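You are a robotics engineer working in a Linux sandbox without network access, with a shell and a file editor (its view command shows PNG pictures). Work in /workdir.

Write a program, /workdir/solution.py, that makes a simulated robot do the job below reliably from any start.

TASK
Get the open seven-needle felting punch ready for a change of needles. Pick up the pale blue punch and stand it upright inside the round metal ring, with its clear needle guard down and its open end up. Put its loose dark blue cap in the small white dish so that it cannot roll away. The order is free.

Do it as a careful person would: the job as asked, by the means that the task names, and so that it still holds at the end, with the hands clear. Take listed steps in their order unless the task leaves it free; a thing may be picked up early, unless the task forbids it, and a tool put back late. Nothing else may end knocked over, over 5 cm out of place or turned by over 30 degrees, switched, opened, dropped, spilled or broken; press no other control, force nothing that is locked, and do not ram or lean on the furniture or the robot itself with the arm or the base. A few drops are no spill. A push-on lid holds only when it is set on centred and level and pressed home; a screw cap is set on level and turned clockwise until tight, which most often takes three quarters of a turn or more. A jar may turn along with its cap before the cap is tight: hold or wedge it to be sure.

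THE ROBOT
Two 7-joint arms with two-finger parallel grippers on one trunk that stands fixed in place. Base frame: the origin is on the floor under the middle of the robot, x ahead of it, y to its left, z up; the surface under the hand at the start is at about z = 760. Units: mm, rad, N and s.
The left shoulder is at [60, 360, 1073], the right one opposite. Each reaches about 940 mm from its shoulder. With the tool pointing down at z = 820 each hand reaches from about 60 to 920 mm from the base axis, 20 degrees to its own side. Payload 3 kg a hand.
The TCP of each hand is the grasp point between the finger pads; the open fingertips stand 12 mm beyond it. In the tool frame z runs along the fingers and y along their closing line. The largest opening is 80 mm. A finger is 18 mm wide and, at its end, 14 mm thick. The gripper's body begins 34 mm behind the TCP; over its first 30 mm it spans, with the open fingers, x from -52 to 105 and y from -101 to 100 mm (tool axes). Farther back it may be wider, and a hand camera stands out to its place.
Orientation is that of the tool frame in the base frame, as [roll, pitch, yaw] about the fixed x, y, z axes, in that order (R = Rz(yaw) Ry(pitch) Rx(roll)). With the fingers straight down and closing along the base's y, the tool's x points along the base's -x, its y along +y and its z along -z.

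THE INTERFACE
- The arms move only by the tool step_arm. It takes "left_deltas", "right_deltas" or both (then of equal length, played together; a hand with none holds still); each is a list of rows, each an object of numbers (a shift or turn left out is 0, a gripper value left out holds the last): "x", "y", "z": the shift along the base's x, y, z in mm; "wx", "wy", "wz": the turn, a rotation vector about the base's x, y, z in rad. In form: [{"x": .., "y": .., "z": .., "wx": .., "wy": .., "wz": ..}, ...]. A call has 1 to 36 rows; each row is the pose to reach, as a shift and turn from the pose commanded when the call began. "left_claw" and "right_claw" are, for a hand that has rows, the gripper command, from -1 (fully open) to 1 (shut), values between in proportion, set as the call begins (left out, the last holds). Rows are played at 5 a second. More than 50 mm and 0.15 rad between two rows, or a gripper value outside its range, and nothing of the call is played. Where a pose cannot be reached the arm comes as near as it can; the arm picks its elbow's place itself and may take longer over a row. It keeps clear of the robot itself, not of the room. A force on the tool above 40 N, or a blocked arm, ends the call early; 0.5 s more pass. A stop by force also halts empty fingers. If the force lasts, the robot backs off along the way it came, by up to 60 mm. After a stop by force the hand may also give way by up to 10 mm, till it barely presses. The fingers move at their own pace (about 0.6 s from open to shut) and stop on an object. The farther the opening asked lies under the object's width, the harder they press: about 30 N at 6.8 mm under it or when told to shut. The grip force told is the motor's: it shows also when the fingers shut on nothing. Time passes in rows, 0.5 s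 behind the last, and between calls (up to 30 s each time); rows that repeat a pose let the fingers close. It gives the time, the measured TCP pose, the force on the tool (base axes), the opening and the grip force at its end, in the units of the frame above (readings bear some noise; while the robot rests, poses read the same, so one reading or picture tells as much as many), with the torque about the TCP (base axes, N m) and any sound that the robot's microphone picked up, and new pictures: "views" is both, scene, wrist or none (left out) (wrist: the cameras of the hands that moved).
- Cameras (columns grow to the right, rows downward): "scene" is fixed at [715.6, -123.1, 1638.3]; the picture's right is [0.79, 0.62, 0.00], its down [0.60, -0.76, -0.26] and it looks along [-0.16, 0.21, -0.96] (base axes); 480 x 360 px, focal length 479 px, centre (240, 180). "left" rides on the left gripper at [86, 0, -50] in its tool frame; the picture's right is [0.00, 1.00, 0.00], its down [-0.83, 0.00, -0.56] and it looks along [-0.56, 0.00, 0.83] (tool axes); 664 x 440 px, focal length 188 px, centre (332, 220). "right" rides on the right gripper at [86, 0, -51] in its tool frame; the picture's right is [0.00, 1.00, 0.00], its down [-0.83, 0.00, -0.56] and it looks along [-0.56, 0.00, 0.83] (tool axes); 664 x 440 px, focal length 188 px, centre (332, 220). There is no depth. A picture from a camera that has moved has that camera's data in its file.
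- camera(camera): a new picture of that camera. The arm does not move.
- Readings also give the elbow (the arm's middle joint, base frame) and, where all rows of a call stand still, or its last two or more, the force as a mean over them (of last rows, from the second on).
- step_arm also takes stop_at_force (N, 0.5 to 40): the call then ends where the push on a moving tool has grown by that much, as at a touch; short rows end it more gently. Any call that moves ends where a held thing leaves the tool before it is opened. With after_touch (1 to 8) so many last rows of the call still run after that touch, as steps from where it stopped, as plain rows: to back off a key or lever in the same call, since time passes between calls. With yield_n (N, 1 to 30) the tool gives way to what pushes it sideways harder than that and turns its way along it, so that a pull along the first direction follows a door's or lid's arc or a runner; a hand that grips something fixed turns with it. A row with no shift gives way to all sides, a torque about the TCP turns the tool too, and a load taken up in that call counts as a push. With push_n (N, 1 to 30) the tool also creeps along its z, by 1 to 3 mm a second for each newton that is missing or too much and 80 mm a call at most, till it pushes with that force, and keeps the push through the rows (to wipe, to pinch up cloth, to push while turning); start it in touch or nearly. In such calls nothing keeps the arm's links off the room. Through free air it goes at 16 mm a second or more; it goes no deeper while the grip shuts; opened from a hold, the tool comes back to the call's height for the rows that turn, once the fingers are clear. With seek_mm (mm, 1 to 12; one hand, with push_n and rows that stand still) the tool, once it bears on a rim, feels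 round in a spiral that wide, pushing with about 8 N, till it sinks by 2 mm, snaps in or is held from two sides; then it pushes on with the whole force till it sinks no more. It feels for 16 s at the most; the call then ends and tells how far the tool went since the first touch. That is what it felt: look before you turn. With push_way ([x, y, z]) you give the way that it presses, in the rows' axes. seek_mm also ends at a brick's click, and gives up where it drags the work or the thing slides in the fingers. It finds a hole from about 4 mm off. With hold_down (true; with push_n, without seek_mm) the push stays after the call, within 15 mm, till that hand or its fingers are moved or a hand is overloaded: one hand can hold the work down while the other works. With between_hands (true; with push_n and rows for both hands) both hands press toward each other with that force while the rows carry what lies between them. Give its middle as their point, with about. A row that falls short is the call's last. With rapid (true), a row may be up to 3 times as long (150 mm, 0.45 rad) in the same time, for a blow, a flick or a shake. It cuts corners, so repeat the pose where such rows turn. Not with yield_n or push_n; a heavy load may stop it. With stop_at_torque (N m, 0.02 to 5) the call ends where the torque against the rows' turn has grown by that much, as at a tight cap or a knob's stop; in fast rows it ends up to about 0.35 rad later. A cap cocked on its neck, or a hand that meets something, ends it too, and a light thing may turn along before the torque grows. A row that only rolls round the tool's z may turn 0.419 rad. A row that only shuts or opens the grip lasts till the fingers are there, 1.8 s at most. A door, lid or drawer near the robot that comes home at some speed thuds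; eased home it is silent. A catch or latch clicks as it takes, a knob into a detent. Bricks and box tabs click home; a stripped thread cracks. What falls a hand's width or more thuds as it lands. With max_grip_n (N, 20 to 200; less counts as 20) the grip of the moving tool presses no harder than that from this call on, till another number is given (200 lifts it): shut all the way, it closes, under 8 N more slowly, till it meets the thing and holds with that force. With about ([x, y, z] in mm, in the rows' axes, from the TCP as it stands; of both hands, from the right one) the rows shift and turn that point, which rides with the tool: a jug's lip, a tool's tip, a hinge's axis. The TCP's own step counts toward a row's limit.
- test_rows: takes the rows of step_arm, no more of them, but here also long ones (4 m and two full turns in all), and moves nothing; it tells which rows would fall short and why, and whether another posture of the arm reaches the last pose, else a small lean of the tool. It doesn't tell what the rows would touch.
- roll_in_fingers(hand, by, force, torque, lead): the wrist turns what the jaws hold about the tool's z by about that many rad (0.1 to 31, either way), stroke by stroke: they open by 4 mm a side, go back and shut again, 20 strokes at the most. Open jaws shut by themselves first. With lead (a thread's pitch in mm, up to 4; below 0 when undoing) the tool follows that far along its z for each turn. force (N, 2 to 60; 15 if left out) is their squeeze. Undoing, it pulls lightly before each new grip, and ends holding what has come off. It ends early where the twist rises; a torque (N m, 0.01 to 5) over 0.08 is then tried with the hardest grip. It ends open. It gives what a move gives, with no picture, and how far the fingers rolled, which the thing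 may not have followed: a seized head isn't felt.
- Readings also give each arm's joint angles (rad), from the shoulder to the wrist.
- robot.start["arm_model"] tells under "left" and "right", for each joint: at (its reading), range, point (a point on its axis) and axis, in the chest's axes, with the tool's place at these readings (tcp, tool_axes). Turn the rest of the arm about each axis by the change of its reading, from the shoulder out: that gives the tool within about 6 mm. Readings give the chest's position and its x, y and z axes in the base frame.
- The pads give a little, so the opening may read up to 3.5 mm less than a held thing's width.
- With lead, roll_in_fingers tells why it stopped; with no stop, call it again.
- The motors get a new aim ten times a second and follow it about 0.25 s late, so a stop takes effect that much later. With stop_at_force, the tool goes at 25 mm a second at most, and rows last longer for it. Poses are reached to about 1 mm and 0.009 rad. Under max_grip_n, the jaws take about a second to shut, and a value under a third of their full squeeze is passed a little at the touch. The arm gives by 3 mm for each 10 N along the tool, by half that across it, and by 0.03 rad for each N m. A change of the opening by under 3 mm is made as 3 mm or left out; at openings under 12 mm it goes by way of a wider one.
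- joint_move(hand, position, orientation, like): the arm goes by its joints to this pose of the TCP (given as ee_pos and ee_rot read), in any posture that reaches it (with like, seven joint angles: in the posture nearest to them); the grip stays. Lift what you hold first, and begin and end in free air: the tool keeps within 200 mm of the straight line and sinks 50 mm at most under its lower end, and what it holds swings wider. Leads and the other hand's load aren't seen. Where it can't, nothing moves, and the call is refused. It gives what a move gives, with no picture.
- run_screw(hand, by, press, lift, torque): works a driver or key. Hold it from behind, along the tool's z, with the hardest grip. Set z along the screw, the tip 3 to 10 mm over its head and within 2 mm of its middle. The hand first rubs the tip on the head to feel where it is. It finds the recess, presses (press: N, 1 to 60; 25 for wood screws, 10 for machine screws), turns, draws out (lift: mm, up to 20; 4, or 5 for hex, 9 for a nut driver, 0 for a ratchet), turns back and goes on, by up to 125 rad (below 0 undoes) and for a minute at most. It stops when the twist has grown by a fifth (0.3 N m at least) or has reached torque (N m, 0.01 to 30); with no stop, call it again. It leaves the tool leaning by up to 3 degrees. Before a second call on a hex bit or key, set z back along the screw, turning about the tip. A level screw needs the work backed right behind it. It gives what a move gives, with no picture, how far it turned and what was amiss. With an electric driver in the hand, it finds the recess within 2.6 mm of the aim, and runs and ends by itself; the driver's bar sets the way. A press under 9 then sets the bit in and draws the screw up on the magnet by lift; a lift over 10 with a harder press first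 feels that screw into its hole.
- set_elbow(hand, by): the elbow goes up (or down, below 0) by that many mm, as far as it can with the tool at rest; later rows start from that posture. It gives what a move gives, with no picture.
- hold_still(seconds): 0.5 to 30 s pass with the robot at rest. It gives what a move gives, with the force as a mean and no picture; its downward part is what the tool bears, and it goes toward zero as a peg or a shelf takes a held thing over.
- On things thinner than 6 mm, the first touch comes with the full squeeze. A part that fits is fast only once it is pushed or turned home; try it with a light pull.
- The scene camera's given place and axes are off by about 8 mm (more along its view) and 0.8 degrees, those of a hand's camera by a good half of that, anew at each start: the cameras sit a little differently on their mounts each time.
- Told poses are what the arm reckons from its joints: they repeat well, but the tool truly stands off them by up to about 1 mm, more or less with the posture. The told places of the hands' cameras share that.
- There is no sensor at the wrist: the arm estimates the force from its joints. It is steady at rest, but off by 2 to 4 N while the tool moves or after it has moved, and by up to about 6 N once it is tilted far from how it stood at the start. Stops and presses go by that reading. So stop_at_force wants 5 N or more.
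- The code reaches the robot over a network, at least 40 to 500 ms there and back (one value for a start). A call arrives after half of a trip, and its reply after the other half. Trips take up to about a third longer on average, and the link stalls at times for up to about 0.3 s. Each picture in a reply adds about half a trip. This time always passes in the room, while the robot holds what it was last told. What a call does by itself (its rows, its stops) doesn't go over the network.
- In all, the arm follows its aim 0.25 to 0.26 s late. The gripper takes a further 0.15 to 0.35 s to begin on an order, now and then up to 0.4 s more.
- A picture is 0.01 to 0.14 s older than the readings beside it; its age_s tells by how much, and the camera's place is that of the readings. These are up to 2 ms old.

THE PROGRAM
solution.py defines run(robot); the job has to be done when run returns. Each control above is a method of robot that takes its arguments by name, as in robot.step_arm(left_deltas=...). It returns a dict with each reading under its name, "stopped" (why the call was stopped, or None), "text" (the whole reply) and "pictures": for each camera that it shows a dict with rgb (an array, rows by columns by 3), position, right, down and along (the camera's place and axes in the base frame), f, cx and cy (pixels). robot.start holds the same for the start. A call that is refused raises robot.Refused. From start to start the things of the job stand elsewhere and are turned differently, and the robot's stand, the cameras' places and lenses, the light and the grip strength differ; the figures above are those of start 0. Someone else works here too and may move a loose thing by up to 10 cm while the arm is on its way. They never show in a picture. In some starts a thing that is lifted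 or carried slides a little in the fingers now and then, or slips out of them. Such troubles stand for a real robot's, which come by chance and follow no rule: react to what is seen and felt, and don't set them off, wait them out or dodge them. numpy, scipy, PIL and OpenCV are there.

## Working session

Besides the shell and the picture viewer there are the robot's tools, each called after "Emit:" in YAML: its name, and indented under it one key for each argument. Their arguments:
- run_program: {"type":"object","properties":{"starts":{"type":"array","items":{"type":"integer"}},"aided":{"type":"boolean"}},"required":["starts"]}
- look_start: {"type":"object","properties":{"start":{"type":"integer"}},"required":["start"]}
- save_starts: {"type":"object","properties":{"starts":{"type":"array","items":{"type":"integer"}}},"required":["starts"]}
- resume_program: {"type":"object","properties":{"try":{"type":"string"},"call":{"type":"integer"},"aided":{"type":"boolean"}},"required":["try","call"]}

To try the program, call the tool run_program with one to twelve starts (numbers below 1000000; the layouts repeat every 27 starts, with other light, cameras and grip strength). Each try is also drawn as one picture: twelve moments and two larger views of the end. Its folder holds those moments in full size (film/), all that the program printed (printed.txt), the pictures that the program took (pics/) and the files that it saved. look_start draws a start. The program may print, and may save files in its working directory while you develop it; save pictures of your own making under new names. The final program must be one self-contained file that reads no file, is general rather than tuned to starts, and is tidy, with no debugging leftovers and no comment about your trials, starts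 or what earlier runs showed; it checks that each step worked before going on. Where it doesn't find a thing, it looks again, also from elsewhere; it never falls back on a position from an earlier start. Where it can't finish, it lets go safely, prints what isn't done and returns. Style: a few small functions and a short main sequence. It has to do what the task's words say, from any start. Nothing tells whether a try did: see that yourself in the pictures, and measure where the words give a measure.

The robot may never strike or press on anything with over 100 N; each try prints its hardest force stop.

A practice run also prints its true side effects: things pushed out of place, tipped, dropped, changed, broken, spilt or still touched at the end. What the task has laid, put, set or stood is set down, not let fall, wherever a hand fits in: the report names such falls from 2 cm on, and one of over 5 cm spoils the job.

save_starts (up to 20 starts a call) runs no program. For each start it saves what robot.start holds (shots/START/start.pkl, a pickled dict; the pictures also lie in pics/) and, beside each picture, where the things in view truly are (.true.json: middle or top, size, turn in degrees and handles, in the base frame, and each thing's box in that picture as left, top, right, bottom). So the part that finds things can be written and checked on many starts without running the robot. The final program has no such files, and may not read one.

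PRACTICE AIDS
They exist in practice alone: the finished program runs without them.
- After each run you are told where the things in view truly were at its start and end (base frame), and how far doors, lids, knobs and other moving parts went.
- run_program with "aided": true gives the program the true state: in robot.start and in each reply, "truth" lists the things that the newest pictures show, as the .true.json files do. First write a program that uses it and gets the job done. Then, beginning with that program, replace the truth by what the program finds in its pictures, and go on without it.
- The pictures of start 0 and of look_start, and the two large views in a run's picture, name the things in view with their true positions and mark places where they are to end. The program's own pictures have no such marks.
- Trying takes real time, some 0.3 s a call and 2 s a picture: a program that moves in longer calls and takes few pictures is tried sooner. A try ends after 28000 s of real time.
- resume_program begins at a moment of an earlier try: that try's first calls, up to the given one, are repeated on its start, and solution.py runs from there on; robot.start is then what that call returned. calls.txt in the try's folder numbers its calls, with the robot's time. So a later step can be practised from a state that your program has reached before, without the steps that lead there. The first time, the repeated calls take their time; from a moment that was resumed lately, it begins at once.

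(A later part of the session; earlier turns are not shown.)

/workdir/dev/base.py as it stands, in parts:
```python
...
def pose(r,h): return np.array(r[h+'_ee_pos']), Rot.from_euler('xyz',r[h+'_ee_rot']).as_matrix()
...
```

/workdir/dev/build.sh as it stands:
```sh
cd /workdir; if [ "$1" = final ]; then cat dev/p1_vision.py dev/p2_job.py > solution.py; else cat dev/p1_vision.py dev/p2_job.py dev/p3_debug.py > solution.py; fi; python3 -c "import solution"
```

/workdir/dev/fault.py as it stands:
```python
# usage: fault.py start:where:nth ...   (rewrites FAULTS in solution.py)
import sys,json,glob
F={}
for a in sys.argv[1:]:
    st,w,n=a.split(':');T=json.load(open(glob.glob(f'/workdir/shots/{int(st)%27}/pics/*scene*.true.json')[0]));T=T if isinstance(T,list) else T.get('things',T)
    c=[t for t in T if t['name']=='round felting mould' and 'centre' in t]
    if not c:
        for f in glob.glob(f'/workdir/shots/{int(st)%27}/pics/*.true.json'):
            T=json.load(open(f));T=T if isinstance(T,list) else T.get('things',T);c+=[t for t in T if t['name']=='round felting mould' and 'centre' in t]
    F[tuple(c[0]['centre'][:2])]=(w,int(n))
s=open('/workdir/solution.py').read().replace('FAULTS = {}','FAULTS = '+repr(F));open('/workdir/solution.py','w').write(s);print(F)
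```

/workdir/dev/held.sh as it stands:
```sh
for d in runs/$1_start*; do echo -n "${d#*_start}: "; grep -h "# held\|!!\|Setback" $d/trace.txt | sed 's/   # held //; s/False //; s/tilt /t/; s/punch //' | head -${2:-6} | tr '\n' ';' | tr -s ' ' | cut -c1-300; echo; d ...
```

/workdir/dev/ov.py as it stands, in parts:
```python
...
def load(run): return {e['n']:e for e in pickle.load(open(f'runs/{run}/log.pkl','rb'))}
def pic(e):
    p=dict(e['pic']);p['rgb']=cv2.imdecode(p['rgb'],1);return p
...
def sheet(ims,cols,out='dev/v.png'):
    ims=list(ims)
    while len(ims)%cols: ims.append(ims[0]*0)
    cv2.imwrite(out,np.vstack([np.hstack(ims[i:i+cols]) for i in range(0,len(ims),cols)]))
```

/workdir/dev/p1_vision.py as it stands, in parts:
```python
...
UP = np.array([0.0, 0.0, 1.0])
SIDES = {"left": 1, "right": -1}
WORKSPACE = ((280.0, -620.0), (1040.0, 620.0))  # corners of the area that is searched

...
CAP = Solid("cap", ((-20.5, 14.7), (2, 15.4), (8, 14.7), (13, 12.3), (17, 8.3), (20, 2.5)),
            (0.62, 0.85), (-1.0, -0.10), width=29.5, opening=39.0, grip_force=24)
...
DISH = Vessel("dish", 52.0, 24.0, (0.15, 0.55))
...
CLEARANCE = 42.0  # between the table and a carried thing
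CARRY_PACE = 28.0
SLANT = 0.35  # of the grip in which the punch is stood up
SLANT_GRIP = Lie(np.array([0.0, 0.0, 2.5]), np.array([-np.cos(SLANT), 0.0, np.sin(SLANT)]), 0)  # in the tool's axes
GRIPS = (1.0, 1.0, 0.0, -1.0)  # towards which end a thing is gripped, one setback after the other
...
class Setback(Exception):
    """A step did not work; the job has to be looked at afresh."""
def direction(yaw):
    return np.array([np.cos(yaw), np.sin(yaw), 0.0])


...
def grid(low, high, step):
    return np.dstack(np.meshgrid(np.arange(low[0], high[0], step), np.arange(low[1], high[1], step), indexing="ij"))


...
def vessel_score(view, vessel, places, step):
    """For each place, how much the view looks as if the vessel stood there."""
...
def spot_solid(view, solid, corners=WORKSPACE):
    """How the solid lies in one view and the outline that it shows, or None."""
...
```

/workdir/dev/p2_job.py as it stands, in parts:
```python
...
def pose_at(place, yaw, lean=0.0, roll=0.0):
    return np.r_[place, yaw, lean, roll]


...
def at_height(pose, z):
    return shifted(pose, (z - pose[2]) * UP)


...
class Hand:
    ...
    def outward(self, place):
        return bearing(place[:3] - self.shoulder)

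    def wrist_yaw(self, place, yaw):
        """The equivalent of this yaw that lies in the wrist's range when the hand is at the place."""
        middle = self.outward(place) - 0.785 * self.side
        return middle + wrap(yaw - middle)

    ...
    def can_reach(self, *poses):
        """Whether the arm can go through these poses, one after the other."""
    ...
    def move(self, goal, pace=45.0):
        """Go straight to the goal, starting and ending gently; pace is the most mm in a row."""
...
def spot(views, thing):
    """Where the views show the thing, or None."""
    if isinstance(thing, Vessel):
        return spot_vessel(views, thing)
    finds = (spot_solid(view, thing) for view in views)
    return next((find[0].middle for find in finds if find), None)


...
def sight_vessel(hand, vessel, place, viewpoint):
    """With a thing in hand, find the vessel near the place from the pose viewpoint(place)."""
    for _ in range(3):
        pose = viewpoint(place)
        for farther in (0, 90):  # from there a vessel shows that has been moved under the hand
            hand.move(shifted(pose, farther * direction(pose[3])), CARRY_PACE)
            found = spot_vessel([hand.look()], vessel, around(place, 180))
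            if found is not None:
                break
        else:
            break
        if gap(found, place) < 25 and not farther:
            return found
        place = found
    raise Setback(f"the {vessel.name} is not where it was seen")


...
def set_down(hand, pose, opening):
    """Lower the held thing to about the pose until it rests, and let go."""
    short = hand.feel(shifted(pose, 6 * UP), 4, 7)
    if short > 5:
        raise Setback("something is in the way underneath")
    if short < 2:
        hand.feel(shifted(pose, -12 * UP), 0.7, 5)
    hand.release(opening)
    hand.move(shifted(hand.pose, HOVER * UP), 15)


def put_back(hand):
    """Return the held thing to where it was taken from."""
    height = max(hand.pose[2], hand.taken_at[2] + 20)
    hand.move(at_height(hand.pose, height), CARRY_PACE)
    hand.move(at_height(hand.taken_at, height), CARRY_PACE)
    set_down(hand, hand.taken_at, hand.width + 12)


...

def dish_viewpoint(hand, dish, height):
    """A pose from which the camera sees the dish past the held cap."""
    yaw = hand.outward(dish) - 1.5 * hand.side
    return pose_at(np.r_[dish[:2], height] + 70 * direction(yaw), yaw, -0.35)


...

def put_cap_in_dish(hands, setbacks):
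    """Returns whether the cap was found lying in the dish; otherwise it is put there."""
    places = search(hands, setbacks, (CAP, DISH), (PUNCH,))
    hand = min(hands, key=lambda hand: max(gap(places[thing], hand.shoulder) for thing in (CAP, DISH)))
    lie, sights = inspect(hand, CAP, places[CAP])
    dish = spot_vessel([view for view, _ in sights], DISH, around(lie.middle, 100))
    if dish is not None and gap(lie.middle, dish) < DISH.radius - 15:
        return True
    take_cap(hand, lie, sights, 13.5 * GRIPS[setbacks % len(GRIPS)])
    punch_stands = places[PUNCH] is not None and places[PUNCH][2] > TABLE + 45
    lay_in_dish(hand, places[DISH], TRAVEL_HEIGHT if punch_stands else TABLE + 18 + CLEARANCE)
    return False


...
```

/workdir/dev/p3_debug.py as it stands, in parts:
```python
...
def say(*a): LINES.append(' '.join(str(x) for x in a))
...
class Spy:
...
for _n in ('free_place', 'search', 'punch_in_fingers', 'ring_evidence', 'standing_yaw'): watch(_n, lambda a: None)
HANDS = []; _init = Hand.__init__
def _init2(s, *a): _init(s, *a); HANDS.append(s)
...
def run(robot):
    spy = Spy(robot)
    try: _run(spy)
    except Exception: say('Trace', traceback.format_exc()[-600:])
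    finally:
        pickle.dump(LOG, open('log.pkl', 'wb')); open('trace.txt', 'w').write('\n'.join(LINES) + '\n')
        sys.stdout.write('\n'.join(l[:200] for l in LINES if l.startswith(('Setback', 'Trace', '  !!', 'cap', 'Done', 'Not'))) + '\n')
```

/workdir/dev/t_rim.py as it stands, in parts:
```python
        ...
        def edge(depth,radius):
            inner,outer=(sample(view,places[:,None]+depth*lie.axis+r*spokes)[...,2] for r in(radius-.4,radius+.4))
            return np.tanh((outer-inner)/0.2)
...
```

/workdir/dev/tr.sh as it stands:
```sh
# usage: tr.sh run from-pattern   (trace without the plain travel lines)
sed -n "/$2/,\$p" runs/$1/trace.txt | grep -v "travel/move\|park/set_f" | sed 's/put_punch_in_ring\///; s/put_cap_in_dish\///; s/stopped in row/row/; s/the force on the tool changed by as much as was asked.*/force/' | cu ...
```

```bash
cd /workdir; sh dev/tr.sh 012_start23 "= inspect cap" | head -40; echo; sh dev/tr.sh 012_start22 "= inspect cap" | head -30
```

```text
   = inspect cap Lie([ 737.8 -126.2  776.1] [-99.6  -9.    2.9] m0.52) | true ([739.0, -127.0, 775.0], -85.0, 90)
23 test take_cap/reachable_style/can_reach ok
24 t54 r p_in_dish/take_cap/reach_round/set_fingers [ 781. -150.  910.] q [ 0.3  0.8 -0.1  1.3  0.1  1.1 -0.3] w 38.5 Fz -0.6  
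28 t61 r take_cap/reach_round/move [ 725. -127.  814.] q [ 0.5  0.8 -0.2  1.5  0.2  0.8  0.2] w 38.5 Fz -0.6  
29 t64 r take_cap/reach_round/feel [ 724. -127.  778.] q [ 0.5  0.9 -0.1  1.5  0.2  0.8  0.2] w 38.5 Fz -0.5  
   = reach_round cap Lie([ 737.8 -126.2  775.8] [-99.6  -8.6   1.5] m0.55) | true ([739.0, -127.0, 775.0], -85.0, 90)
30 t66 r take_cap/grip/set_fingers [ 724. -127.  779.] q [ 0.5  0.9 -0.1  1.5  0.2  0.8  0.2] w 29.5 Fz -0.5  
31 t68 r take_cap/move [ 709. -128.  780.] q [ 0.5  0.8 -0.1  1.6  0.2  0.7  0.2] w 29.5 Fz -0.5  
32 t70 r t_cap_in_dish/take_cap/release/set_fingers [ 709. -129.  780.] q [ 0.5  0.8 -0.1  1.6  0.2  0.7  0.2] w 39.4 Fz -0.4  
33 t72 r take_cap/move [ 724. -127.  779.] q [ 0.5  0.9 -0.1  1.5  0.2  0.8  0.2] w 39.4 Fz 0.3  
34 t75 r take_cap/grip/set_fingers [ 724. -127.  779.] q [ 0.5  0.9 -0.1  1.5  0.2  0.8  0.2] w 29.5 Fz 0.0  
35 t77 r lay_in_dish/move [ 724. -127.  819.] q [ 0.5  0.8 -0.2  1.5  0.2  0.8  0.2] w 29.3 Fz -0.6  
36 t81 r _cap_in_dish/lay_in_dish/sight_vessel/move [640.   9. 820.] q [ 0.6  0.8  0.   1.5 -0.1  1.  -0.6] w 28.8 Fz -0.1  
37 t84 r _cap_in_dish/lay_in_dish/sight_vessel/move [573. 118. 821.] q [ 0.8  0.8  0.1  1.5 -0.5  1.  -1. ] w 28.8 Fz 0.1  
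   # held cap [-2.7 -0.8 11.6] False tilt 71
   = sight_vessel dish [612.2  55.5 760. ] | true ([613.0, 56.0, 772.0], 2.0, 0)
39 test lay_in_dish/can_reach ok
40 t87 r lay_in_dish/move [612.  55. 819.] q [ 0.4  0.8  0.2  1.6 -0.3  0.8 -1.4] w 28.8 Fz -0.7  
41 t89 r lay_in_dish/set_down/feel [613.  56. 793.] q [ 0.4  0.8  0.2  1.6 -0.3  0.8 -1.3] w 28.8 Fz 0.2 STOP row 8 (right hand): force
Setback: something is in the way underneath
42 t91 r back_off/put_back/move [613.  56. 799.] q [ 0.4  0.8  0.2  1.6 -0.3  0.8 -1.3] w 28.8 Fz -1.4  
43 t94 r back_off/put_back/move [674. -46. 799.] q [ 0.4  0.8  0.   1.6 -0.   0.8 -0.5] w 28.8 Fz 1.5  
44 t98 r back_off/put_back/move [ 724. -127.  799.] q [ 0.5  0.8 -0.1  1.5  0.2  0.8  0.2] w 28.8 Fz 0.3  
45 t99 r back_off/put_back/set_down/feel [ 724. -127.  796.] q [ 0.5  0.9 -0.1  1.5  0.2  0.8  0.2] w 28.8 Fz 1.5 STOP row 3 (right hand): force
46 t101 r back_off/let_go/feel [ 724. -127.  795.] q [ 0.5  0.9 -0.1  1.5  0.1  0.8  0.2] w 28.8 Fz 1.9 STOP row 3 (right hand): force
47 t103 r back_off/let_go/release/set_fingers [ 724. -127.  795.] q [ 0.5  0.9 -0.1  1.5  0.2  0.8  0.2] w 41.8 Fz 1.0  
  !! dish moved [613.0, 56.0, 772.0] [724.0, -109.0, 772.0]
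   = search None cap [ 727.6 -130.5  776.4] dish [ 723.3 -109.7  760. ] punch [813.2  14.5 777. ] | true None
   = inspect cap Lie([ 726.2 -130.6  779. ] [-99.6  -8.2   3.1] m0.57) | true ([728.0, -131.0, 778.0], -84.0, 90)
   = search None punch [813.1  13.7 776.8] | true None
   = inspect punch Lie([799.8  24.7 785.9] [-73.1  68.2   2.5] m0.52) | true ([799.0, 25.0, 786.0], 47.0, 90)
   = search None ring [782.2 256.8 760. ] dish [ 723.1 -109.6  760. ] | true None
79 test choose_stander/standing_yaw/can_reach ok
   = standing_yaw None 1.9671492005424738 | true None
   = inspect punch Lie([800.1  24.6 785.7] [-73.3  68.    1.1] m0.42) | true ([799.0, 25.0, 786.0], 47.0, 90)
84 test lay_out_punch/reachable_style/can_reach ['row 2 (row 2: the arm is stretched; short by 30.0 mm and 0.0 rad; no clear posture reaches the last pose fro
85 test lay_out_punch/reachable_style/can_reach ['row 6, 7, 8 (row 6: joint 7 at its end (1 is at the shoulder); short by 3.0 mm and 0.977 rad; no clear postu
86 test lay_out_punch/reachable_style/can_reach ok
   = free_place None [611. 260. 760.] | true None
87 t178 l ring/lay_out_punch/reach_round/set_fingers [738.  14. 910.] q [ 0.6  0.9 -0.3  1.2  0.2  1.1  0.2] w 48.0 Fz -0.4  

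   = inspect cap Lie([ 738.3 -126.8  776.7] [-99.4 -10.3   4. ] m0.60) | true ([739.0, -126.0, 775.0], -85.0, 90)
23 test take_cap/reachable_style/can_reach ok
24 t53 r p_in_dish/take_cap/reach_round/set_fingers [ 790. -148.  909.] q [ 0.3  0.9 -0.1  1.2  0.1  1.1 -0.3] w 38.8 Fz 1.1  
28 t60 r take_cap/reach_round/move [ 724. -128.  814.] q [ 0.5  0.8 -0.1  1.5  0.2  0.8  0.1] w 38.8 Fz 2.0  
29 t62 r take_cap/reach_round/feel [ 726. -128.  779.] q [ 0.4  0.9 -0.1  1.5  0.2  0.8  0.1] w 38.8 Fz 1.7  
   = reach_round cap Lie([ 738.3 -126.6  776.2] [-99.5 -10.1   2.5] m0.65) | true ([739.0, -126.0, 775.0], -85.0, 90)
30 t65 r take_cap/grip/set_fingers [ 726. -128.  779.] q [ 0.4  0.9 -0.1  1.5  0.2  0.8  0.1] w 29.4 Fz 1.7  
31 t67 r take_cap/move [ 711. -130.  780.] q [ 0.5  0.8 -0.1  1.6  0.2  0.8  0.1] w 29.4 Fz 0.1  
32 t69 r t_cap_in_dish/take_cap/release/set_fingers [ 711. -130.  780.] q [ 0.5  0.8 -0.1  1.6  0.2  0.8  0.1] w 39.4 Fz 0.2  
33 t72 r take_cap/move [ 725. -129.  779.] q [ 0.4  0.9 -0.1  1.5  0.2  0.8  0.1] w 39.4 Fz 1.2  
34 t74 r take_cap/grip/set_fingers [ 726. -129.  779.] q [ 0.4  0.9 -0.1  1.5  0.2  0.8  0.1] w 29.8 Fz 0.7  
35 t76 r lay_in_dish/move [ 726. -128.  820.] q [ 0.4  0.8 -0.1  1.5  0.1  0.8  0.2] w 29.8 Fz -1.4  
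36 t79 r _cap_in_dish/lay_in_dish/sight_vessel/move [ 550. -109.  820.] q [ 0.5  0.5  0.   2.1 -0.2  0.8 -0.5] w 29.4 Fz -0.3  
37 t82 r _cap_in_dish/lay_in_dish/sight_vessel/move [413. -93. 821.] q [ 0.7  0.3  0.   2.5 -0.6  0.6 -0.7] w 29.4 Fz -0.1  
   # held cap [3.2 0.3 5. ] False tilt 75
   = sight_vessel dish [ 441.6 -155.8  760. ] | true ([441.0, -156.0, 772.0], 177.0, 0)
39 test lay_in_dish/can_reach ok
  !! injected drop lay_in_dish/move [array([413.3, -92.6, 820.6])]
42 t91 r lay_in_dish/move [ 442. -156.  820.] q [ 0.3  0.2  0.1  2.6 -0.2  0.3 -1.4] w 0.0 Fz 0.0  
Setback: what was held has slipped out
43 t93 r back_off/let_go/release/set_fingers [ 442. -156.  820.] q [ 0.3  0.2  0.1  2.6 -0.2  0.3 -1.4] w 42.2 Fz 0.0  
  !! dish moved [441.0, -156.0, 772.0] [527.0, -115.0, 772.0]
Setback: the cap is nowhere to be seen
Setback: the cap is nowhere to be seen
Setback: the cap is nowhere to be seen
Setback: the cap is nowhere to be seen
Setback: the cap is nowhere to be seen
   = search None punch [810.    5.6 775.7] | true None
   = inspect punch Lie([795.3  19.6 784.9] [-60.   80.    2.6] m0.58) | true ([794.0, 19.0, 786.0], 36.0, 90)
   = search None ring [590.2 350.7 760. ] dish [ 526.4 -116.   760. ] | true None
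```

```bash
cd /workdir; cat dev/ov.py; for p in 009 010 011 012; do sh dev/held.sh $p 3; done
```

```text
import pickle,sys,os,numpy as np,cv2
sys.path.insert(0,'/workdir/dev');os.chdir('/workdir')
from p1_vision import *
np.set_printoptions(precision=1,suppress=True,linewidth=170)
def load(run): return {e['n']:e for e in pickle.load(open(f'runs/{run}/log.pkl','rb'))}
def pic(e):
    p=dict(e['pic']);p['rgb']=cv2.imdecode(p['rgb'],1);return p
def view(e): return View(pic(e),e['mount'],e['wood'])
def true_lie(e,key='punch'):
    t=e['truth'][key];c=np.array(t['centre'])
    if key=='punch' and 'guard' in e['truth']: return Lie(c,unit(np.array(e['truth']['guard']['centre'])-c),0)
    y,tl=np.radians(t['yaw']),np.radians(t['tilt'])
    return Lie(c,np.array([-np.sin(y)*np.sin(tl),np.cos(y)*np.sin(tl),-np.cos(tl)]),0)
def poly(o):
    pts=[]
    for i in range(32):
        j=(i+1)%32;pts.append(np.linalg.solve(COMPASS[[i,j]],o[[i,j]]))
    return np.array(pts)
def crop(e,c,half,outs=(),size=400):
    v=view(e);u=v.project(np.array(c));im=pic(e)['rgb'][...,::-1];k=size/(2*half)
    M=np.array([[k,0,size/2-k*u[0]],[0,k,size/2-k*u[1]]]);im=cv2.warpAffine(im,M,(size,size),flags=cv2.INTER_CUBIC)
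    for o,col in outs: cv2.polylines(im,[np.round((poly(o)@M[:,:2].T+M[:,2])*16).astype(np.int32)],True,col,1,cv2.LINE_AA,4)
    cv2.putText(im,str(e['n']),(3,14),0,0.5,(0,255,0),1);return im
def sheet(ims,cols,out='dev/v.png'):
    ims=list(ims)
    while len(ims)%cols: ims.append(ims[0]*0)
    cv2.imwrite(out,np.vstack([np.hstack(ims[i:i+cols]) for i in range(0,len(ims),cols)]))
1: cap [-0.4 -1. 2.5] t70;[ 1.1 -0.1 2.4] 20.5 t90;[ 1.3 -0.2 2.3] 20.3 t0;

2: cap [0.1 0.4 3.8] t71;[0.1 0.1 2.8] 21.2 t90;[0.5 0.6 2.4] 21.2 t0;

3: cap [0.7 0.1 2.7] t71;[-0.6 0.3 3.1] 20.5 t90;[-0.9 -0.2 2.8] 20.5 t0;

4: cap [ 2. -0.1 5.8] t74;[ 0.2 -0.1 2.7] 19.8 t90;[ 2.4 -0. 2.6] 19.9 t0;

5: cap [-0.2 -0.7 3. ] t70;[-1.4 -0. 4.3] 22.7 t89;[ 4.7 -0.4 2.8] 20.0 t1;

6: cap [-0.8 -0.5 5.1] t72;[ 1.5 -0.2 2.1] 20.2 t90;[0.9 0.3 2.6] 19.9 t1;

10: cap [-0.8 -0.4 3.5] t72;[ 0.7 -0.3 3. ] 19.9 t90;[-0.1 0.2 3.2] 19.8 t0;

11: cap [1.3 0.5 2.1] t70;[ 1.9 -0.8 2.3] 19.6 t90;[1.8 0. 2.4] 19.9 t1;

12: cap [0.9 0.3 3.4] t71;[0.5 0.1 3.2] 19.8 t90;[-1.3 0.7 3.8] 20.9 t1;

13: cap [1.3 0.1 2.3] t70;[1.5 0.1 3.4] 20.3 t90;[1.3 0.4 2.8] 19.7 t0;

14: cap [-0.2 0.2 3. ] t70;[ 1.7 -0.7 2.8] 20.1 t90;[ 1.5 -0.2 2.8] 20.0 t1;

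15: Setback: the right arm fell short;Setback: the right arm fell short;Setback: the right arm fell short;

16: cap [-0.3 -1.2 3.2] t71;[0.1 0.2 3.3] 20.3 t90;[-1.3 0.4 2.9] 21.5 t1;

17: Setback: the right arm fell short;Setback: the right arm fell short;Setback: the right arm fell short;

7: cap [-0.5 -0.5 2.5] t71;[0. 0.5 3.2] 20.5 t90;[-0.3 0.2 2.8] 20.6 t0;

9: cap [-1.4 1.3 2.8] t71;[-0.2 0.2 3. ] 20.6 t90;[0.3 0.2 3.1] 20.5 t0;

11: cap [ 1.3 -0.2 2.6] t71;[ 1.7 -0.7 2.4] 19.7 t90;[1.2 0.1 2.6] 20.1 t0;

15: cap [-0.4 -0.1 3.2] t72;[ 0.5 -0.2 2.6] 20.2 t90;[ 0.5 -0.4 2.1] 20.1 t1;

18:  !! dish moved [575.0, -51.0, 772.0] [600.0, 12.0, 772.0]; !! dish moved [600.0, 12.0, 772.0] [611.0, 37.0, 772.0];cap [-1.5 0.1 4.6] t72;

19: cap [ 2.1 -0. 4.2] t74;[0.4 0.2 3.1] 20.5 t90;[3.4 0.1 2.7] 20.1 t0;

20: cap [-0.3 0.8 4. ] t73;[ 0.6 -0.3 2.9] 20.5 t90;[ 0.3 -0.7 3. ] 20.5 t1;

21: cap [-0.3 0.1 1.6] t71;[ 0.8 -0.1 2.4] 20.3 t90;[0.4 0.3 2.1] 21.1 t1;

22: cap [3.2 0.3 5. ] t75; !! injected drop lay_in_dish/move [array([413.3, -92.6, 820.6])];Setback: what was held has slipped out;

23: cap [-2.7 -0.8 11.6] t71;Setback: something is in the way underneath; !! dish moved [613.0, 56.0, 772.0] [724.0, -109.0, 772.0];

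24:  !! injected drop sight_vessel/move [array([724.8, -77.5, 820. ])];Setback: what was held has slipped out;cap [1.2 0.2 2.5] t72;

25: cap [ 3.2 -0.2 4.5] t75;[ 0.1 -0.2 3.5] 20.3 t90;[0.4 0.6 2.3] 21.1 t0;

26: cap [1.8 0.3 5.4] t75;[-0.2 0.1 2.4] 21.4 t90;[ 1.4 -0.2 1.9] 22.1 t2;
```

```bash
cd /workdir; cat > /tmp/a.py <<'E'
import sys;sys.path.insert(0,'/workdir/dev')
from ov import *
ims=[]
for r in ('012_start23','011_start21'):
    L=load(r)
    es=[e for e in L.values() if 'sight_vessel' in e['who']]
    for e in es[:1]+es[-1:]:
        im=pic(e)['rgb'][...,::-1].copy()
        for v in range(0,440,40): cv2.putText(im,str(v),(0,v+4),0,0.35,(0,255,0),1); cv2.line(im,(25,v),(35,v),(0,255,0),1)
        for u in range(12,664,40): cv2.putText(im,str(u-332),(u-10,430),0,0.35,(0,255,0),1); cv2.line(im,(u,410),(u,420),(0,255,0),1)
        ims.append(im)
sheet(ims,2)
E
python3 /tmp/a.py
```

```text
(no output)
```

View /workdir/dev/v.png

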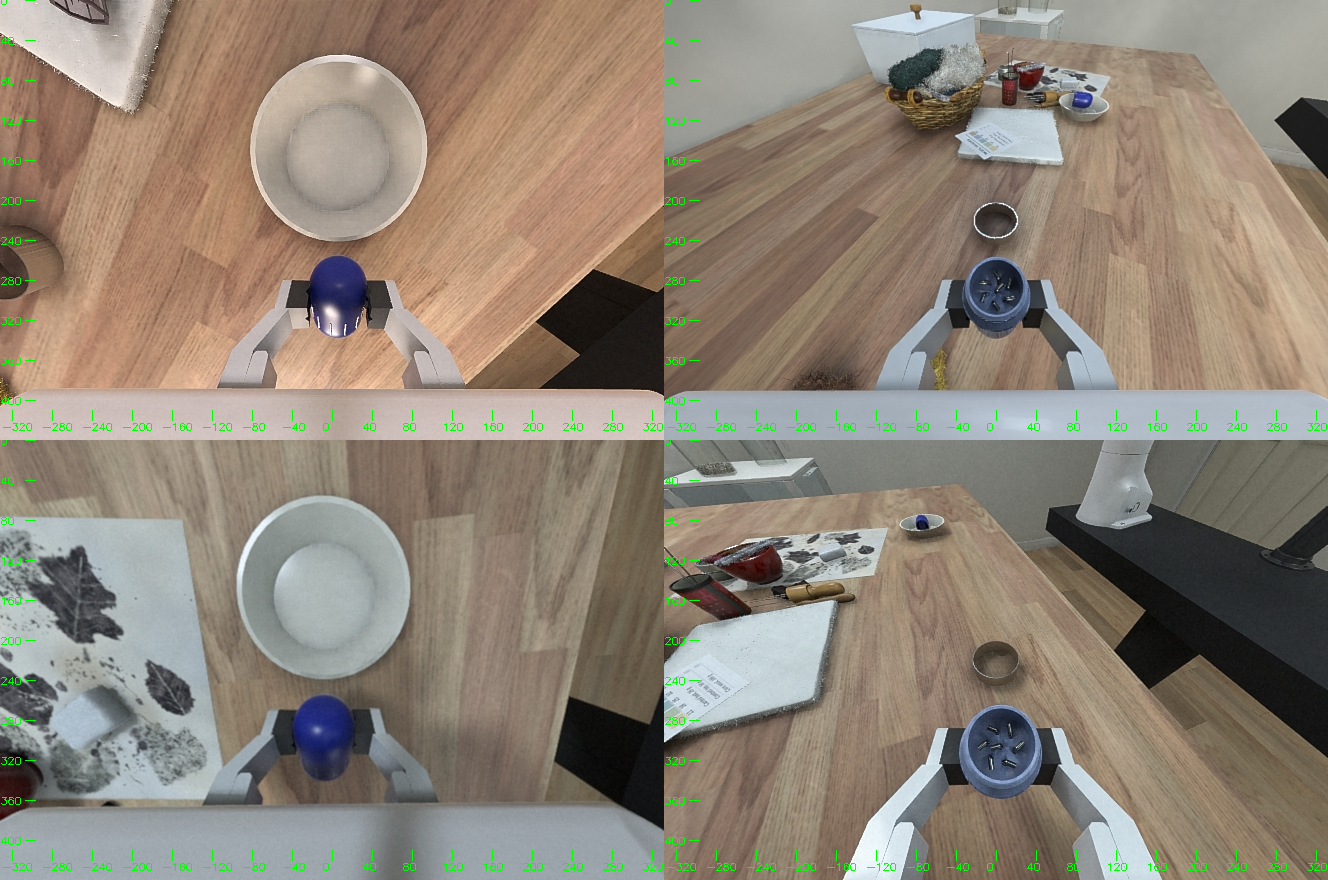

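```bash
cd /workdir; cp dev/p1_vision.py dev/p1_v12.py; cp dev/p2_job.py dev/p2_v12.py; python3 - <<'E'
p='/workdir/dev/p2_job.py';s=open(p).read()
def rep(a,b):
    global s
    assert s.count(a)==1,(s.count(a),a)
    s=s.replace(a,b)
rep('''    finds = (spot_solid(view, thing) for view in views)
    return next((find[0].middle for find in finds if find), None)
''','''    finds = [find for find in (spot_solid(view, thing) for view in views) if find]
    return min(finds, key=lambda find: find[0].misfit / find[1].mean())[0].middle if finds else None
''')
rep('''        for farther in (0, 90):  # from there a vessel shows that has been moved under the hand
''','''        for farther in (0, 90, -90):  # from the last two a vessel shows that has been moved out of view
''')
rep('''    if short > 5:
        raise Setback("something is in the way underneath")''','''    if short > 10:
        raise Setback("something is in the way underneath")''')
rep('''    height = max(hand.pose[2], hand.taken_at[2] + 20)
    hand.move(at_height(hand.pose, height), CARRY_PACE)
''','''    height = max(hand.pose[2], hand.taken_at[2]) + CLEARANCE
    hand.move(at_height(hand.pose, height), 15)
''')
a=s.index('def dish_viewpoint');b=s.index('def put_cap_in_dish')
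s=s[:a]+'''def dish_viewpoint(dish, height, style):
    """A pose from which the camera sees the dish past the held cap."""
    return pose_at(np.r_[dish[:2], height] + 35 * direction(style[0]), *style)


def dish_style(hand, dish, height):
    """Yaw and lean for laying the cap in the dish; the first choice keeps it from rolling to the table's edge."""
    styles = [(hand.wrist_yaw(dish, 0.0), 0.0)] + [(hand.outward(dish), lean) for lean in (0.0, 0.2, 0.35, 0.5)]
    for style in styles:
        if hand.can_reach(dish_viewpoint(dish, height, style), pose_at(dish + IN_DISH * UP, *style)):
            return style
    raise Setback("the dish is out of reach")


def lay_in_dish(hand, dish, height):
    """Carry the held cap to the dish at this height and set it down there."""
    hand.move(at_height(hand.pose, height), 15)
    dish = sight_vessel(hand, DISH, dish, lambda place: dish_viewpoint(place, height, dish_style(hand, place, height)))
    down = pose_at(dish + IN_DISH * UP, *hand.pose[3:])
    hand.move(at_height(down, height), 15)
    set_down(hand, down, CAP.opening)


'''+s[b:]
open(p,'w').write(s)
p='/workdir/dev/p1_vision.py';s=open(p).read()
rep('(1040.0, 620.0)','(1000.0, 620.0)')
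rep('''CARRY_PACE = 28.0
''','''CARRY_PACE = 28.0
IN_DISH = 21.5  # height of the hand above the table as the cap meets the dish's floor
''')
open(p,'w').write(s)
p='/workdir/dev/p3_debug.py';s=open(p).read()
rep('''HANDS = []; _init''','''_sv = spot_vessel
def spot_vessel(views, vessel, corners=WORKSPACE):
    r = _sv(views, vessel, corners)
    if corners is not WORKSPACE and any(h.taken_at is not None for h in HANDS):
        places = grid(*corners, 1.5); say('   ~ score', vessel.name, np.max([vessel_score(v, vessel, places, 1.5) for v in views]).round(2), r)
        if r is not None and SHIFT.get(vessel.name):
            say('  !! injected miss', vessel.name); SHIFT['now'] = SHIFT.pop(vessel.name)
    return r
SHIFT = {}
_sight = sight_vessel
def sight_vessel(*a):
    r = _sight(*a)
    return r + np.r_[SHIFT.pop('now', (0, 0)), 0]
HANDS = []; _init''')
rep('''    spy = Spy(robot)
''','''    spy = Spy(robot)
    if spy.fault and spy.fault[0].startswith('miss'):
        _, name, x, y = spy.fault[0].split(','); SHIFT[name] = (float(x), float(y)); spy.fault = None
''')
open(p,'w').write(s)
E
sh dev/build.sh; python3 dev/fault.py 3:miss,ring,70,40:1 7:miss,ring,-10,-24:1 9:miss,dish,0,50:1 10:miss,dish,90,0:1
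```

```text
{(532.0, 25.0): ('miss,ring,70,40', 1), (671.0, -77.0): ('miss,ring,-10,-24', 1), (750.0, 184.0): ('miss,dish,0,50', 1), (502.0, 281.0): ('miss,dish,90,0', 1)}
```

Emit:
run_program:
  starts: [22,23,3,7,9,10]
  aided: true

```text
start 22: the program ran to its end; ended at 737 s after 352 calls; force stops 0; side effects: none; picture: runs/013_start22/film.png
truly, at the start (base frame, mm): seven-needle felting punch middle [794.0, 19.0, 786.0], turned 36.0 degrees; round felting mould top [591.0, 350.0, 759.0], turned -132.0 degrees; punch cap middle [739.0, -126.0, 775.0], turned -85.0 degrees; sorting dish middle [441.0, -156.0, 772.0], turned 177.0 degrees; wooden holder handle middle [763.0, -99.0, 773.0], turned -90.0 degrees; white foam block middle [777.0, -252.0, 770.0]; slim wooden needle holder middle [763.0, -80.0, 766.0], turned 89.0 degrees; round felting mould middle [591.0, 350.0, 769.0], turned -132.0 degrees; wooden three-needle holder middle [795.0, -99.0, 773.0], turned -90.0 degrees; leather thumb guard middle [809.0, -136.0, 764.0]; folded pipe cleaner middle [872.0, -194.0, 809.0]; leather finger guard middle [838.0, -132.0, 766.0]; red wool scrap middle [870.0, -213.0, 786.0]; pink wool curl middle [882.0, -227.0, 789.0]; painted bowl middle [881.0, -199.0, 784.0], turned -90.0 degrees; plum wool scrap middle [897.0, -187.0, 789.0]
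truly, at the end (base frame, mm): seven-needle felting punch middle [592.0, 350.0, 821.0], turned 51.0 degrees; round felting mould top [591.0, 350.0, 759.0], turned -132.0 degrees; punch cap middle [442.0, -157.0, 778.0], turned -90.0 degrees; sorting dish middle [441.0, -156.0, 772.0], turned 177.0 degrees; clear needle guard middle [592.0, 350.0, 776.0], slid to -0.0 (shut 0.0, open 22.0); round felting mould middle [591.0, 350.0, 769.0], turned -132.0 degrees; lilac wool tuft middle [717.0, 500.0, 771.0]; white foam block middle [777.0, -252.0, 770.0]; yellow wool tuft middle [771.0, 430.0, 769.0]
truly, parts that move: clear needle guard slides from 0 (shut) to 22 (open) mm: -0 at the start, -0 to 1.3 on the way, -0 at the end; guard lock collar turns from 0 (shut) to 60 (open) degrees: -0 at the start, -0 to -0 on the way, 0 at the end; kitchen scale tare button slides from 0 (shut) to 2 (open) mm: -0 at the start, -0 to -0 on the way, -0 at the end; notions drawer slides from 0 (shut) to 300 (open) mm: 0 at the start, 0 to 0 on the way, 0 at the end; tool drawer slides from 0 (shut) to 300 (open) mm: 0 at the start, 0 to 0 on the way, 0 at the end
Setback: the dish is not where it was seen
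Setback: the dish is not where it was seen
Setback: the dish is not where it was seen
Setback: the dish is not where it was seen
Setback: the dish is not where it was seen
Setback: the dish is not where it was seen
Done: the cap is in the dish, the punch stands in the ring

start 23: the program ran to its end; ended at 315 s after 152 calls; force stops 0; side effects: none; picture: runs/013_start23/film.png
truly, at the start (base frame, mm): seven-needle felting punch middle [794.0, 19.0, 786.0], turned 36.0 degrees; round felting mould top [781.0, 257.0, 759.0], turned 168.0 degrees; punch cap middle [739.0, -127.0, 775.0], turned -85.0 degrees; sorting dish middle [613.0, 56.0, 772.0], turned 2.0 degrees; round felting mould middle [781.0, 257.0, 769.0], turned 168.0 degrees; white foam block middle [777.0, -253.0, 770.0]; wooden holder handle middle [763.0, -99.0, 773.0], turned -90.0 degrees; slim wooden needle holder middle [763.0, -80.0, 766.0], turned 89.0 degrees; wooden three-needle holder middle [795.0, -99.0, 773.0], turned -90.0 degrees; clear needle guard middle [768.0, 55.0, 786.0], slid to -0.0 (shut 0.0, open 22.0); leather thumb guard middle [809.0, -137.0, 764.0]; guard lock collar middle [776.0, 45.0, 786.0], turned to -0.0 degrees (shut 0.0, open 60.0); yellow wool tuft middle [771.0, 430.0, 769.0]; folded pipe cleaner middle [872.0, -194.0, 809.0]; leather finger guard middle [838.0, -132.0, 766.0]; lilac wool tuft middle [718.0, 500.0, 771.0]
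truly, at the end (base frame, mm): seven-needle felting punch middle [782.0, 254.0, 821.0], turned 8.0 degrees; round felting mould top [781.0, 257.0, 759.0], turned 168.0 degrees; punch cap middle [611.0, 55.0, 778.0], turned -90.0 degrees; sorting dish middle [613.0, 56.0, 772.0], turned 2.0 degrees; lilac wool tuft middle [718.0, 500.0, 771.0]; clear needle guard middle [782.0, 254.0, 776.0], slid to -0.0 (shut 0.0, open 22.0); white foam block middle [777.0, -253.0, 770.0]; yellow wool tuft middle [771.0, 430.0, 769.0]; round felting mould middle [781.0, 257.0, 769.0], turned 168.0 degrees
truly, parts that move: clear needle guard slides from 0 (shut) to 22 (open) mm: -0 at the start, -0 to 0.9 on the way, -0 at the end; guard lock collar turns from 0 (shut) to 60 (open) degrees: -0 at the start, -0 to -0 on the way, 0 at the end; kitchen scale tare button slides from 0 (shut) to 2 (open) mm: -0 at the start, -0 to -0 on the way, -0 at the end
Setback: the punch is not where it was seen
Done: the cap is in the dish, the punch stands in the ring

start 3: the program ran to its end; ended at 411 s after 211 calls; force stops 0; side effects: none; picture: runs/013_start3/film.png
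truly, at the start (base frame, mm): seven-needle felting punch middle [744.0, 19.0, 786.0], turned 36.0 degrees; round felting mould top [532.0, 25.0, 759.0], turned 104.0 degrees; punch cap middle [689.0, -127.0, 775.0], turned -85.0 degrees; sorting dish middle [540.0, -131.0, 772.0], turned 175.0 degrees; round felting mould middle [532.0, 25.0, 769.0], turned 104.0 degrees; clear needle guard middle [718.0, 55.0, 786.0], slid to -0.0 (shut 0.0, open 22.0); guard lock collar middle [726.0, 45.0, 786.0], turned to -0.0 degrees (shut 0.0, open 60.0); felting pad middle [783.0, 16.0, 766.0]; slim wooden needle holder middle [713.0, -80.0, 766.0], turned 89.0 degrees; wooden holder handle middle [713.0, -99.0, 773.0], turned -90.0 degrees; square shade card middle [824.0, 62.0, 772.0], its own corners [[761.0, 64.0, 772.0], [826.0, 0.0, 772.0], [886.0, 60.0, 772.0], [821.0, 124.0, 772.0]], 100% lying open; white foam block middle [727.0, -253.0, 770.0]; wooden three-needle holder middle [745.0, -99.0, 773.0], turned -90.0 degrees; leaf-printed paper sheet middle [796.0, -283.0, 761.0], its own corners [[648.0, -147.0, 761.0], [621.0, -381.0, 761.0], [944.0, -419.0, 761.0], [971.0, -185.0, 761.0]], 100% lying open; tea-stained paper sheet middle [796.0, -282.0, 760.0], its own corners [[647.0, -148.0, 760.0], [622.0, -381.0, 760.0], [946.0, -416.0, 760.0], [970.0, -182.0, 760.0]], 100% lying open; folded pipe cleaner middle [822.0, -194.0, 809.0]
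truly, at the end (base frame, mm): seven-needle felting punch middle [532.0, 26.0, 821.0], turned -36.0 degrees; round felting mould top [532.0, 25.0, 759.0], turned 104.0 degrees; punch cap middle [538.0, -135.0, 779.0], turned -89.0 degrees; sorting dish middle [540.0, -131.0, 772.0], turned 175.0 degrees; lilac wool tuft middle [668.0, 500.0, 771.0]; white foam block middle [727.0, -253.0, 770.0]; yellow wool tuft middle [721.0, 430.0, 769.0]; clear needle guard middle [532.0, 26.0, 776.0], slid to -0.0 (shut 0.0, open 22.0); round felting mould middle [532.0, 25.0, 769.0], turned 104.0 degrees
truly, parts that move: clear needle guard slides from 0 (shut) to 22 (open) mm: -0 at the start, -0 to 0.5 on the way, -0 at the end; guard lock collar turns from 0 (shut) to 60 (open) degrees: -0 at the start, -0 to -0 on the way, 0 at the end; kitchen scale tare button slides from 0 (shut) to 2 (open) mm: -0 at the start, -0 to -0 on the way, -0 at the end
Setback: the dish is not where it was seen
  !! injected miss ring
Done: the cap is in the dish, the punch stands in the ring

start 7: the program ran to its end; ended at 427 s after 208 calls; force stops 0; side effects: none; picture: runs/013_start7/film.png
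truly, at the start (base frame, mm): seven-needle felting punch middle [794.0, -31.0, 786.0], turned 36.0 degrees; round felting mould top [671.0, -77.0, 759.0], turned -57.0 degrees; punch cap middle [739.0, -176.0, 775.0], turned -85.0 degrees; sorting dish middle [481.0, -410.0, 772.0], turned -125.0 degrees; round felting mould middle [671.0, -77.0, 769.0], turned -57.0 degrees; clear needle guard middle [768.0, 5.0, 786.0], slid to -0.0 (shut 0.0, open 22.0); guard lock collar middle [776.0, -5.0, 786.0], turned to -0.0 degrees (shut 0.0, open 60.0); slim wooden needle holder middle [763.0, -130.0, 766.0], turned 89.0 degrees; felting pad middle [833.0, -34.0, 766.0]; wooden holder handle middle [763.0, -149.0, 773.0], turned -90.0 degrees; square shade card middle [874.0, 12.0, 772.0], its own corners [[811.0, 14.0, 772.0], [876.0, -50.0, 772.0], [936.0, 10.0, 772.0], [871.0, 75.0, 772.0]], 100% lying open
truly, at the end (base frame, mm): seven-needle felting punch middle [657.0, -99.0, 821.0], turned 10.0 degrees; round felting mould top [655.0, -101.0, 759.0], turned -62.0 degrees; punch cap middle [480.0, -411.0, 778.0], turned -90.0 degrees; sorting dish middle [481.0, -410.0, 772.0], turned -125.0 degrees; lilac wool tuft middle [717.0, 450.0, 771.0]; round felting mould middle [655.0, -101.0, 769.0], turned -62.0 degrees; yellow wool tuft middle [771.0, 380.0, 769.0]; white foam block middle [777.0, -302.0, 770.0]; kitchen scale tare button middle [714.0, 535.0, 779.0], slid to -0.0 (shut 0.0, open 2.0)
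truly, parts that move: clear needle guard slides from 0 (shut) to 22 (open) mm: -0 at the start, -0 to 17.7 on the way, -0 at the end; guard lock collar turns from 0 (shut) to 60 (open) degrees: -0 at the start, -0 to -0 on the way, 0 at the end; kitchen scale tare button slides from 0 (shut) to 2 (open) mm: -0 at the start, -0 to -0 on the way, -0 at the end
  !! injected miss ring
  !! ring moved [671.0, -77.0, 769.0] [655.0, -101.0, 769.0]
Done: the cap is in the dish, the punch stands in the ring

start 9: the program ran to its end; ended at 430 s after 210 calls; force stops 0; side effects: none; picture: runs/013_start9/film.png
truly, at the start (base frame, mm): seven-needle felting punch middle [794.0, -31.0, 786.0], turned 36.0 degrees; round felting mould top [750.0, 184.0, 759.0], turned 41.0 degrees; punch cap middle [739.0, -177.0, 775.0], turned -85.0 degrees; sorting dish middle [626.0, -94.0, 772.0], turned -43.0 degrees; round felting mould middle [750.0, 184.0, 769.0], turned 41.0 degrees; clear needle guard middle [768.0, 5.0, 786.0], slid to -0.0 (shut 0.0, open 22.0); guard lock collar middle [776.0, -5.0, 786.0], turned to -0.0 degrees (shut 0.0, open 60.0); wooden holder handle middle [763.0, -149.0, 773.0], turned -90.0 degrees; white foam block middle [777.0, -303.0, 770.0]; slim wooden needle holder middle [763.0, -130.0, 766.0], turned 89.0 degrees; yellow wool tuft middle [771.0, 380.0, 769.0]
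truly, at the end (base frame, mm): seven-needle felting punch middle [751.0, 186.0, 821.0], turned -137.0 degrees; round felting mould top [750.0, 184.0, 759.0], turned 41.0 degrees; punch cap middle [603.0, 2.0, 778.0], turned -90.0 degrees; sorting dish middle [603.0, 2.0, 772.0], turned -39.0 degrees; lilac wool tuft middle [717.0, 450.0, 771.0]; yellow wool tuft middle [771.0, 380.0, 769.0]; kitchen scale tare button middle [714.0, 535.0, 779.0], slid to -0.0 (shut 0.0, open 2.0); white foam block middle [777.0, -303.0, 770.0]; clear needle guard middle [751.0, 186.0, 776.0], slid to -0.0 (shut 0.0, open 22.0); round felting mould middle [750.0, 184.0, 769.0], turned 41.0 degrees
truly, parts that move: clear needle guard slides from 0 (shut) to 22 (open) mm: -0 at the start, -0 to 0.2 on the way, -0 at the end; guard lock collar turns from 0 (shut) to 60 (open) degrees: -0 at the start, -0 to -0 on the way, 0 at the end; kitchen scale tare button slides from 0 (shut) to 2 (open) mm: -0 at the start, -0 to -0 on the way, -0 at the end
  !! dish moved [626.0, -94.0, 772.0] [610.0, -25.0, 772.0]
  !! dish moved [610.0, -25.0, 772.0] [603.0, 1.0, 772.0]
Setback: the dish is not where it was seen
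  !! injected miss dish
Setback: something is in the way underneath
Done: the cap is in the dish, the punch stands in the ring

start 10: the program ran to its end; ended at 902 s after 428 calls; force stops 0; side effects: none; picture: runs/013_start10/film.png
truly, at the start (base frame, mm): seven-needle felting punch middle [744.0, 69.0, 786.0], turned 36.0 degrees; round felting mould top [502.0, 281.0, 759.0], turned 38.0 degrees; punch cap middle [689.0, -77.0, 775.0], turned -85.0 degrees; sorting dish middle [469.0, -179.0, 772.0], turned -69.0 degrees; round felting mould middle [502.0, 281.0, 769.0], turned 38.0 degrees; white foam block middle [727.0, -203.0, 770.0]; yellow wool tuft middle [721.0, 480.0, 769.0]; leaf-printed paper sheet middle [796.0, -233.0, 761.0], its own corners [[648.0, -97.0, 761.0], [621.0, -331.0, 761.0], [944.0, -369.0, 761.0], [971.0, -135.0, 761.0]], 100% lying open; tea-stained paper sheet middle [796.0, -232.0, 760.0], its own corners [[647.0, -98.0, 760.0], [622.0, -331.0, 760.0], [946.0, -366.0, 760.0], [970.0, -132.0, 760.0]], 100% lying open; folded pipe cleaner middle [822.0, -144.0, 809.0]; lilac wool tuft middle [668.0, 550.0, 771.0]; red wool scrap middle [820.0, -163.0, 786.0]; pink wool curl middle [832.0, -178.0, 789.0]; wooden holder handle middle [713.0, -49.0, 773.0], turned -90.0 degrees; leather thumb guard middle [759.0, -87.0, 764.0]; clear needle guard middle [718.0, 105.0, 786.0], slid to -0.0 (shut 0.0, open 22.0)
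truly, at the end (base frame, mm): seven-needle felting punch middle [502.0, 283.0, 821.0], turned -27.0 degrees; round felting mould top [502.0, 281.0, 759.0], turned 38.0 degrees; punch cap middle [402.0, -217.0, 779.0], turned -90.0 degrees; sorting dish middle [412.0, -226.0, 772.0], turned -69.0 degrees; guard lock collar middle [502.0, 283.0, 789.0], turned to 0.0 degrees (shut 0.0, open 60.0); clear needle guard middle [502.0, 283.0, 776.0], slid to -0.0 (shut 0.0, open 22.0); round felting mould middle [502.0, 281.0, 769.0], turned 38.0 degrees; white foam block middle [727.0, -203.0, 770.0]; yellow wool tuft middle [721.0, 480.0, 769.0]; lilac wool tuft middle [668.0, 550.0, 771.0]
truly, parts that move: clear needle guard slides from 0 (shut) to 22 (open) mm: -0 at the start, -0 to 0.3 on the way, -0 at the end; guard lock collar turns from 0 (shut) to 60 (open) degrees: -0 at the start, -0 to -0 on the way, 0 at the end; kitchen scale tare button slides from 0 (shut) to 2 (open) mm: -0 at the start, -0 to -0 on the way, -0 at the end
Setback: the dish is not where it was seen
Setback: the dish is not where it was seen
Setback: the dish is not where it was seen
Setback: the dish is not where it was seen
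Setback: the dish is not where it was seen
Setback: the dish is not where it was seen
Setback: the punch is not where it was seen
Setback: the punch is not where it was seen
  !! injected miss dish
  !! dish moved [469.0, -179.0, 772.0] [412.0, -226.0, 772.0]
Done: the cap is in the dish, the punch stands in the ring
```

```bash
cd /workdir; for s in 22 23 3 7 9 10; do echo "== $s"; grep -h "~ score dish\|Setback" runs/013_start$s/trace.txt | head -8 | cut -c1-70 | tr '\n' ';'; echo; done; grep -B3 "punch is not where" runs/013_start{23,10}/trace.txt | grep "search\|Setback" | cut -c1-200; grep "= search" runs/013_start{23,10}/trace.txt | grep punch | cut -c1-170 | tail -22
```

```text
== 22
   ~ score dish 0.52 None;   ~ score dish 0.22 None;   ~ score dish 0.11 None;Setback: the dish is not where it was seen;   ~ score dish 0.55 None;   ~ score dish 0.21 None;   ~ score dish 0.11 None;Setback: the dish is not where it was seen;
== 23
   ~ score dish 0.68 [611.6  55.2 760. ];Setback: the punch is not where it was seen;
== 3
   ~ score dish 0.56 None;   ~ score dish 0.17 None;   ~ score dish 0.06 None;Setback: the dish is not where it was seen;   ~ score dish 0.6 [ 535.5 -131.6  760. ];
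== 7
   ~ score dish 0.67 [ 479.3 -410.1  760. ];
== 9
   ~ score dish 0.54 None;   ~ score dish 0.13 None;   ~ score dish 0.11 None;Setback: the dish is not where it was seen;   ~ score dish 0.63 [601.9   0.1 760. ];Setback: something is in the way underneath;   ~ score dish 0.64 [601.6   0.8 760. ];
== 10
   ~ score dish 0.49 None;   ~ score dish 0.12 None;   ~ score dish 0.05 None;Setback: the dish is not where it was seen;   ~ score dish 0.49 None;   ~ score dish 0.12 None;   ~ score dish 0.04 None;Setback: the dish is not where it was seen;
runs/013_start23/trace.txt:Setback: the punch is not where it was seen
runs/013_start10/trace.txt:Setback: the punch is not where it was seen
runs/013_start10/trace.txt:Setback: the punch is not where it was seen
runs/013_start23/trace.txt:   = search None cap [ 745.8 -127.8  779.3] dish [611.5  59.1 760. ] punch [800.3  26.9 779.8] | true None
runs/013_start23/trace.txt:   = search None cap [612.1  57.3 776.3] dish [612.  58. 760.] punch [801.2  27.9 780.3] | true None
runs/013_start23/trace.txt:   = search None punch [597.4  78.6 779.2] | true None
runs/013_start23/trace.txt:   = search None punch [801.5  27.6 780.2] | true None
runs/013_start23/trace.txt:   = search None punch [776.1 255.1 822.9] | true None
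runs/013_start23/trace.txt:   = search None cap [611.6  53.3 776.3] dish [611.8  57.4 760. ] punch [775.3 255.4 824. ] | true None
runs/013_start23/trace.txt:   = search None punch [775.9 255.7 822.9] | true None
runs/013_start10/trace.txt:   = search None cap [695.8 -76.5 779.1] dish [ 468.5 -179.3  760. ] punch [ 852.2 -130.5  783.4] | true None
runs/013_start10/trace.txt:   = search None cap [667.  -79.2 777.9] dish [ 468.2 -179.3  760. ] punch [ 852.7 -129.8  783.4] | true None
runs/013_start10/trace.txt:   = search None cap [656.4 -78.7 776.8] dish [ 469.5 -175.8  760. ] punch [745.3  74.1 782.5] | true None
runs/013_start10/trace.txt:   = search None cap [655.9 -77.2 778.4] dish [ 469.5 -176.2  760. ] punch [745.8  75.7 781.4] | true None
runs/013_start10/trace.txt:   = search None cap [676.7 -75.1 779.5] dish [ 467.6 -178.3  760. ] punch [761.5  63.7 774. ] | true None
runs/013_start10/trace.txt:   = search None cap [655.5 -75.6 777.5] dish [ 467.6 -178.3  760. ] punch [763.8  63.2 772.7] | true None
runs/013_start10/trace.txt:   = search None punch [ 854.3 -129.   781.7] | true None
runs/013_start10/trace.txt:   = search None punch [ 852.8 -129.8  783.3] | true None
runs/013_start10/trace.txt:   = search None punch [745.1  73.5 783.2] | true None
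runs/013_start10/trace.txt:   = search None punch [503.3 275.9 823.4] | true None
runs/013_start10/trace.txt:   = search None cap [634.1 -73.3 777. ] dish [ 468.5 -179.8  760. ] punch [500.2 272.7 824.3] | true None
runs/013_start10/trace.txt:   = search None cap [ 559.5 -178.4  776.1] dish [ 468.6 -179.8  760. ] punch [500.4 272.4 824.6] | true None
runs/013_start10/trace.txt:   = search None cap [ 400.3 -214.   775.6] dish [ 411.9 -226.8  760. ] punch [500.6 274.9 823.4] | true None
runs/013_start10/trace.txt:   = search None punch [500.7 277.1 823.1] | true None
```

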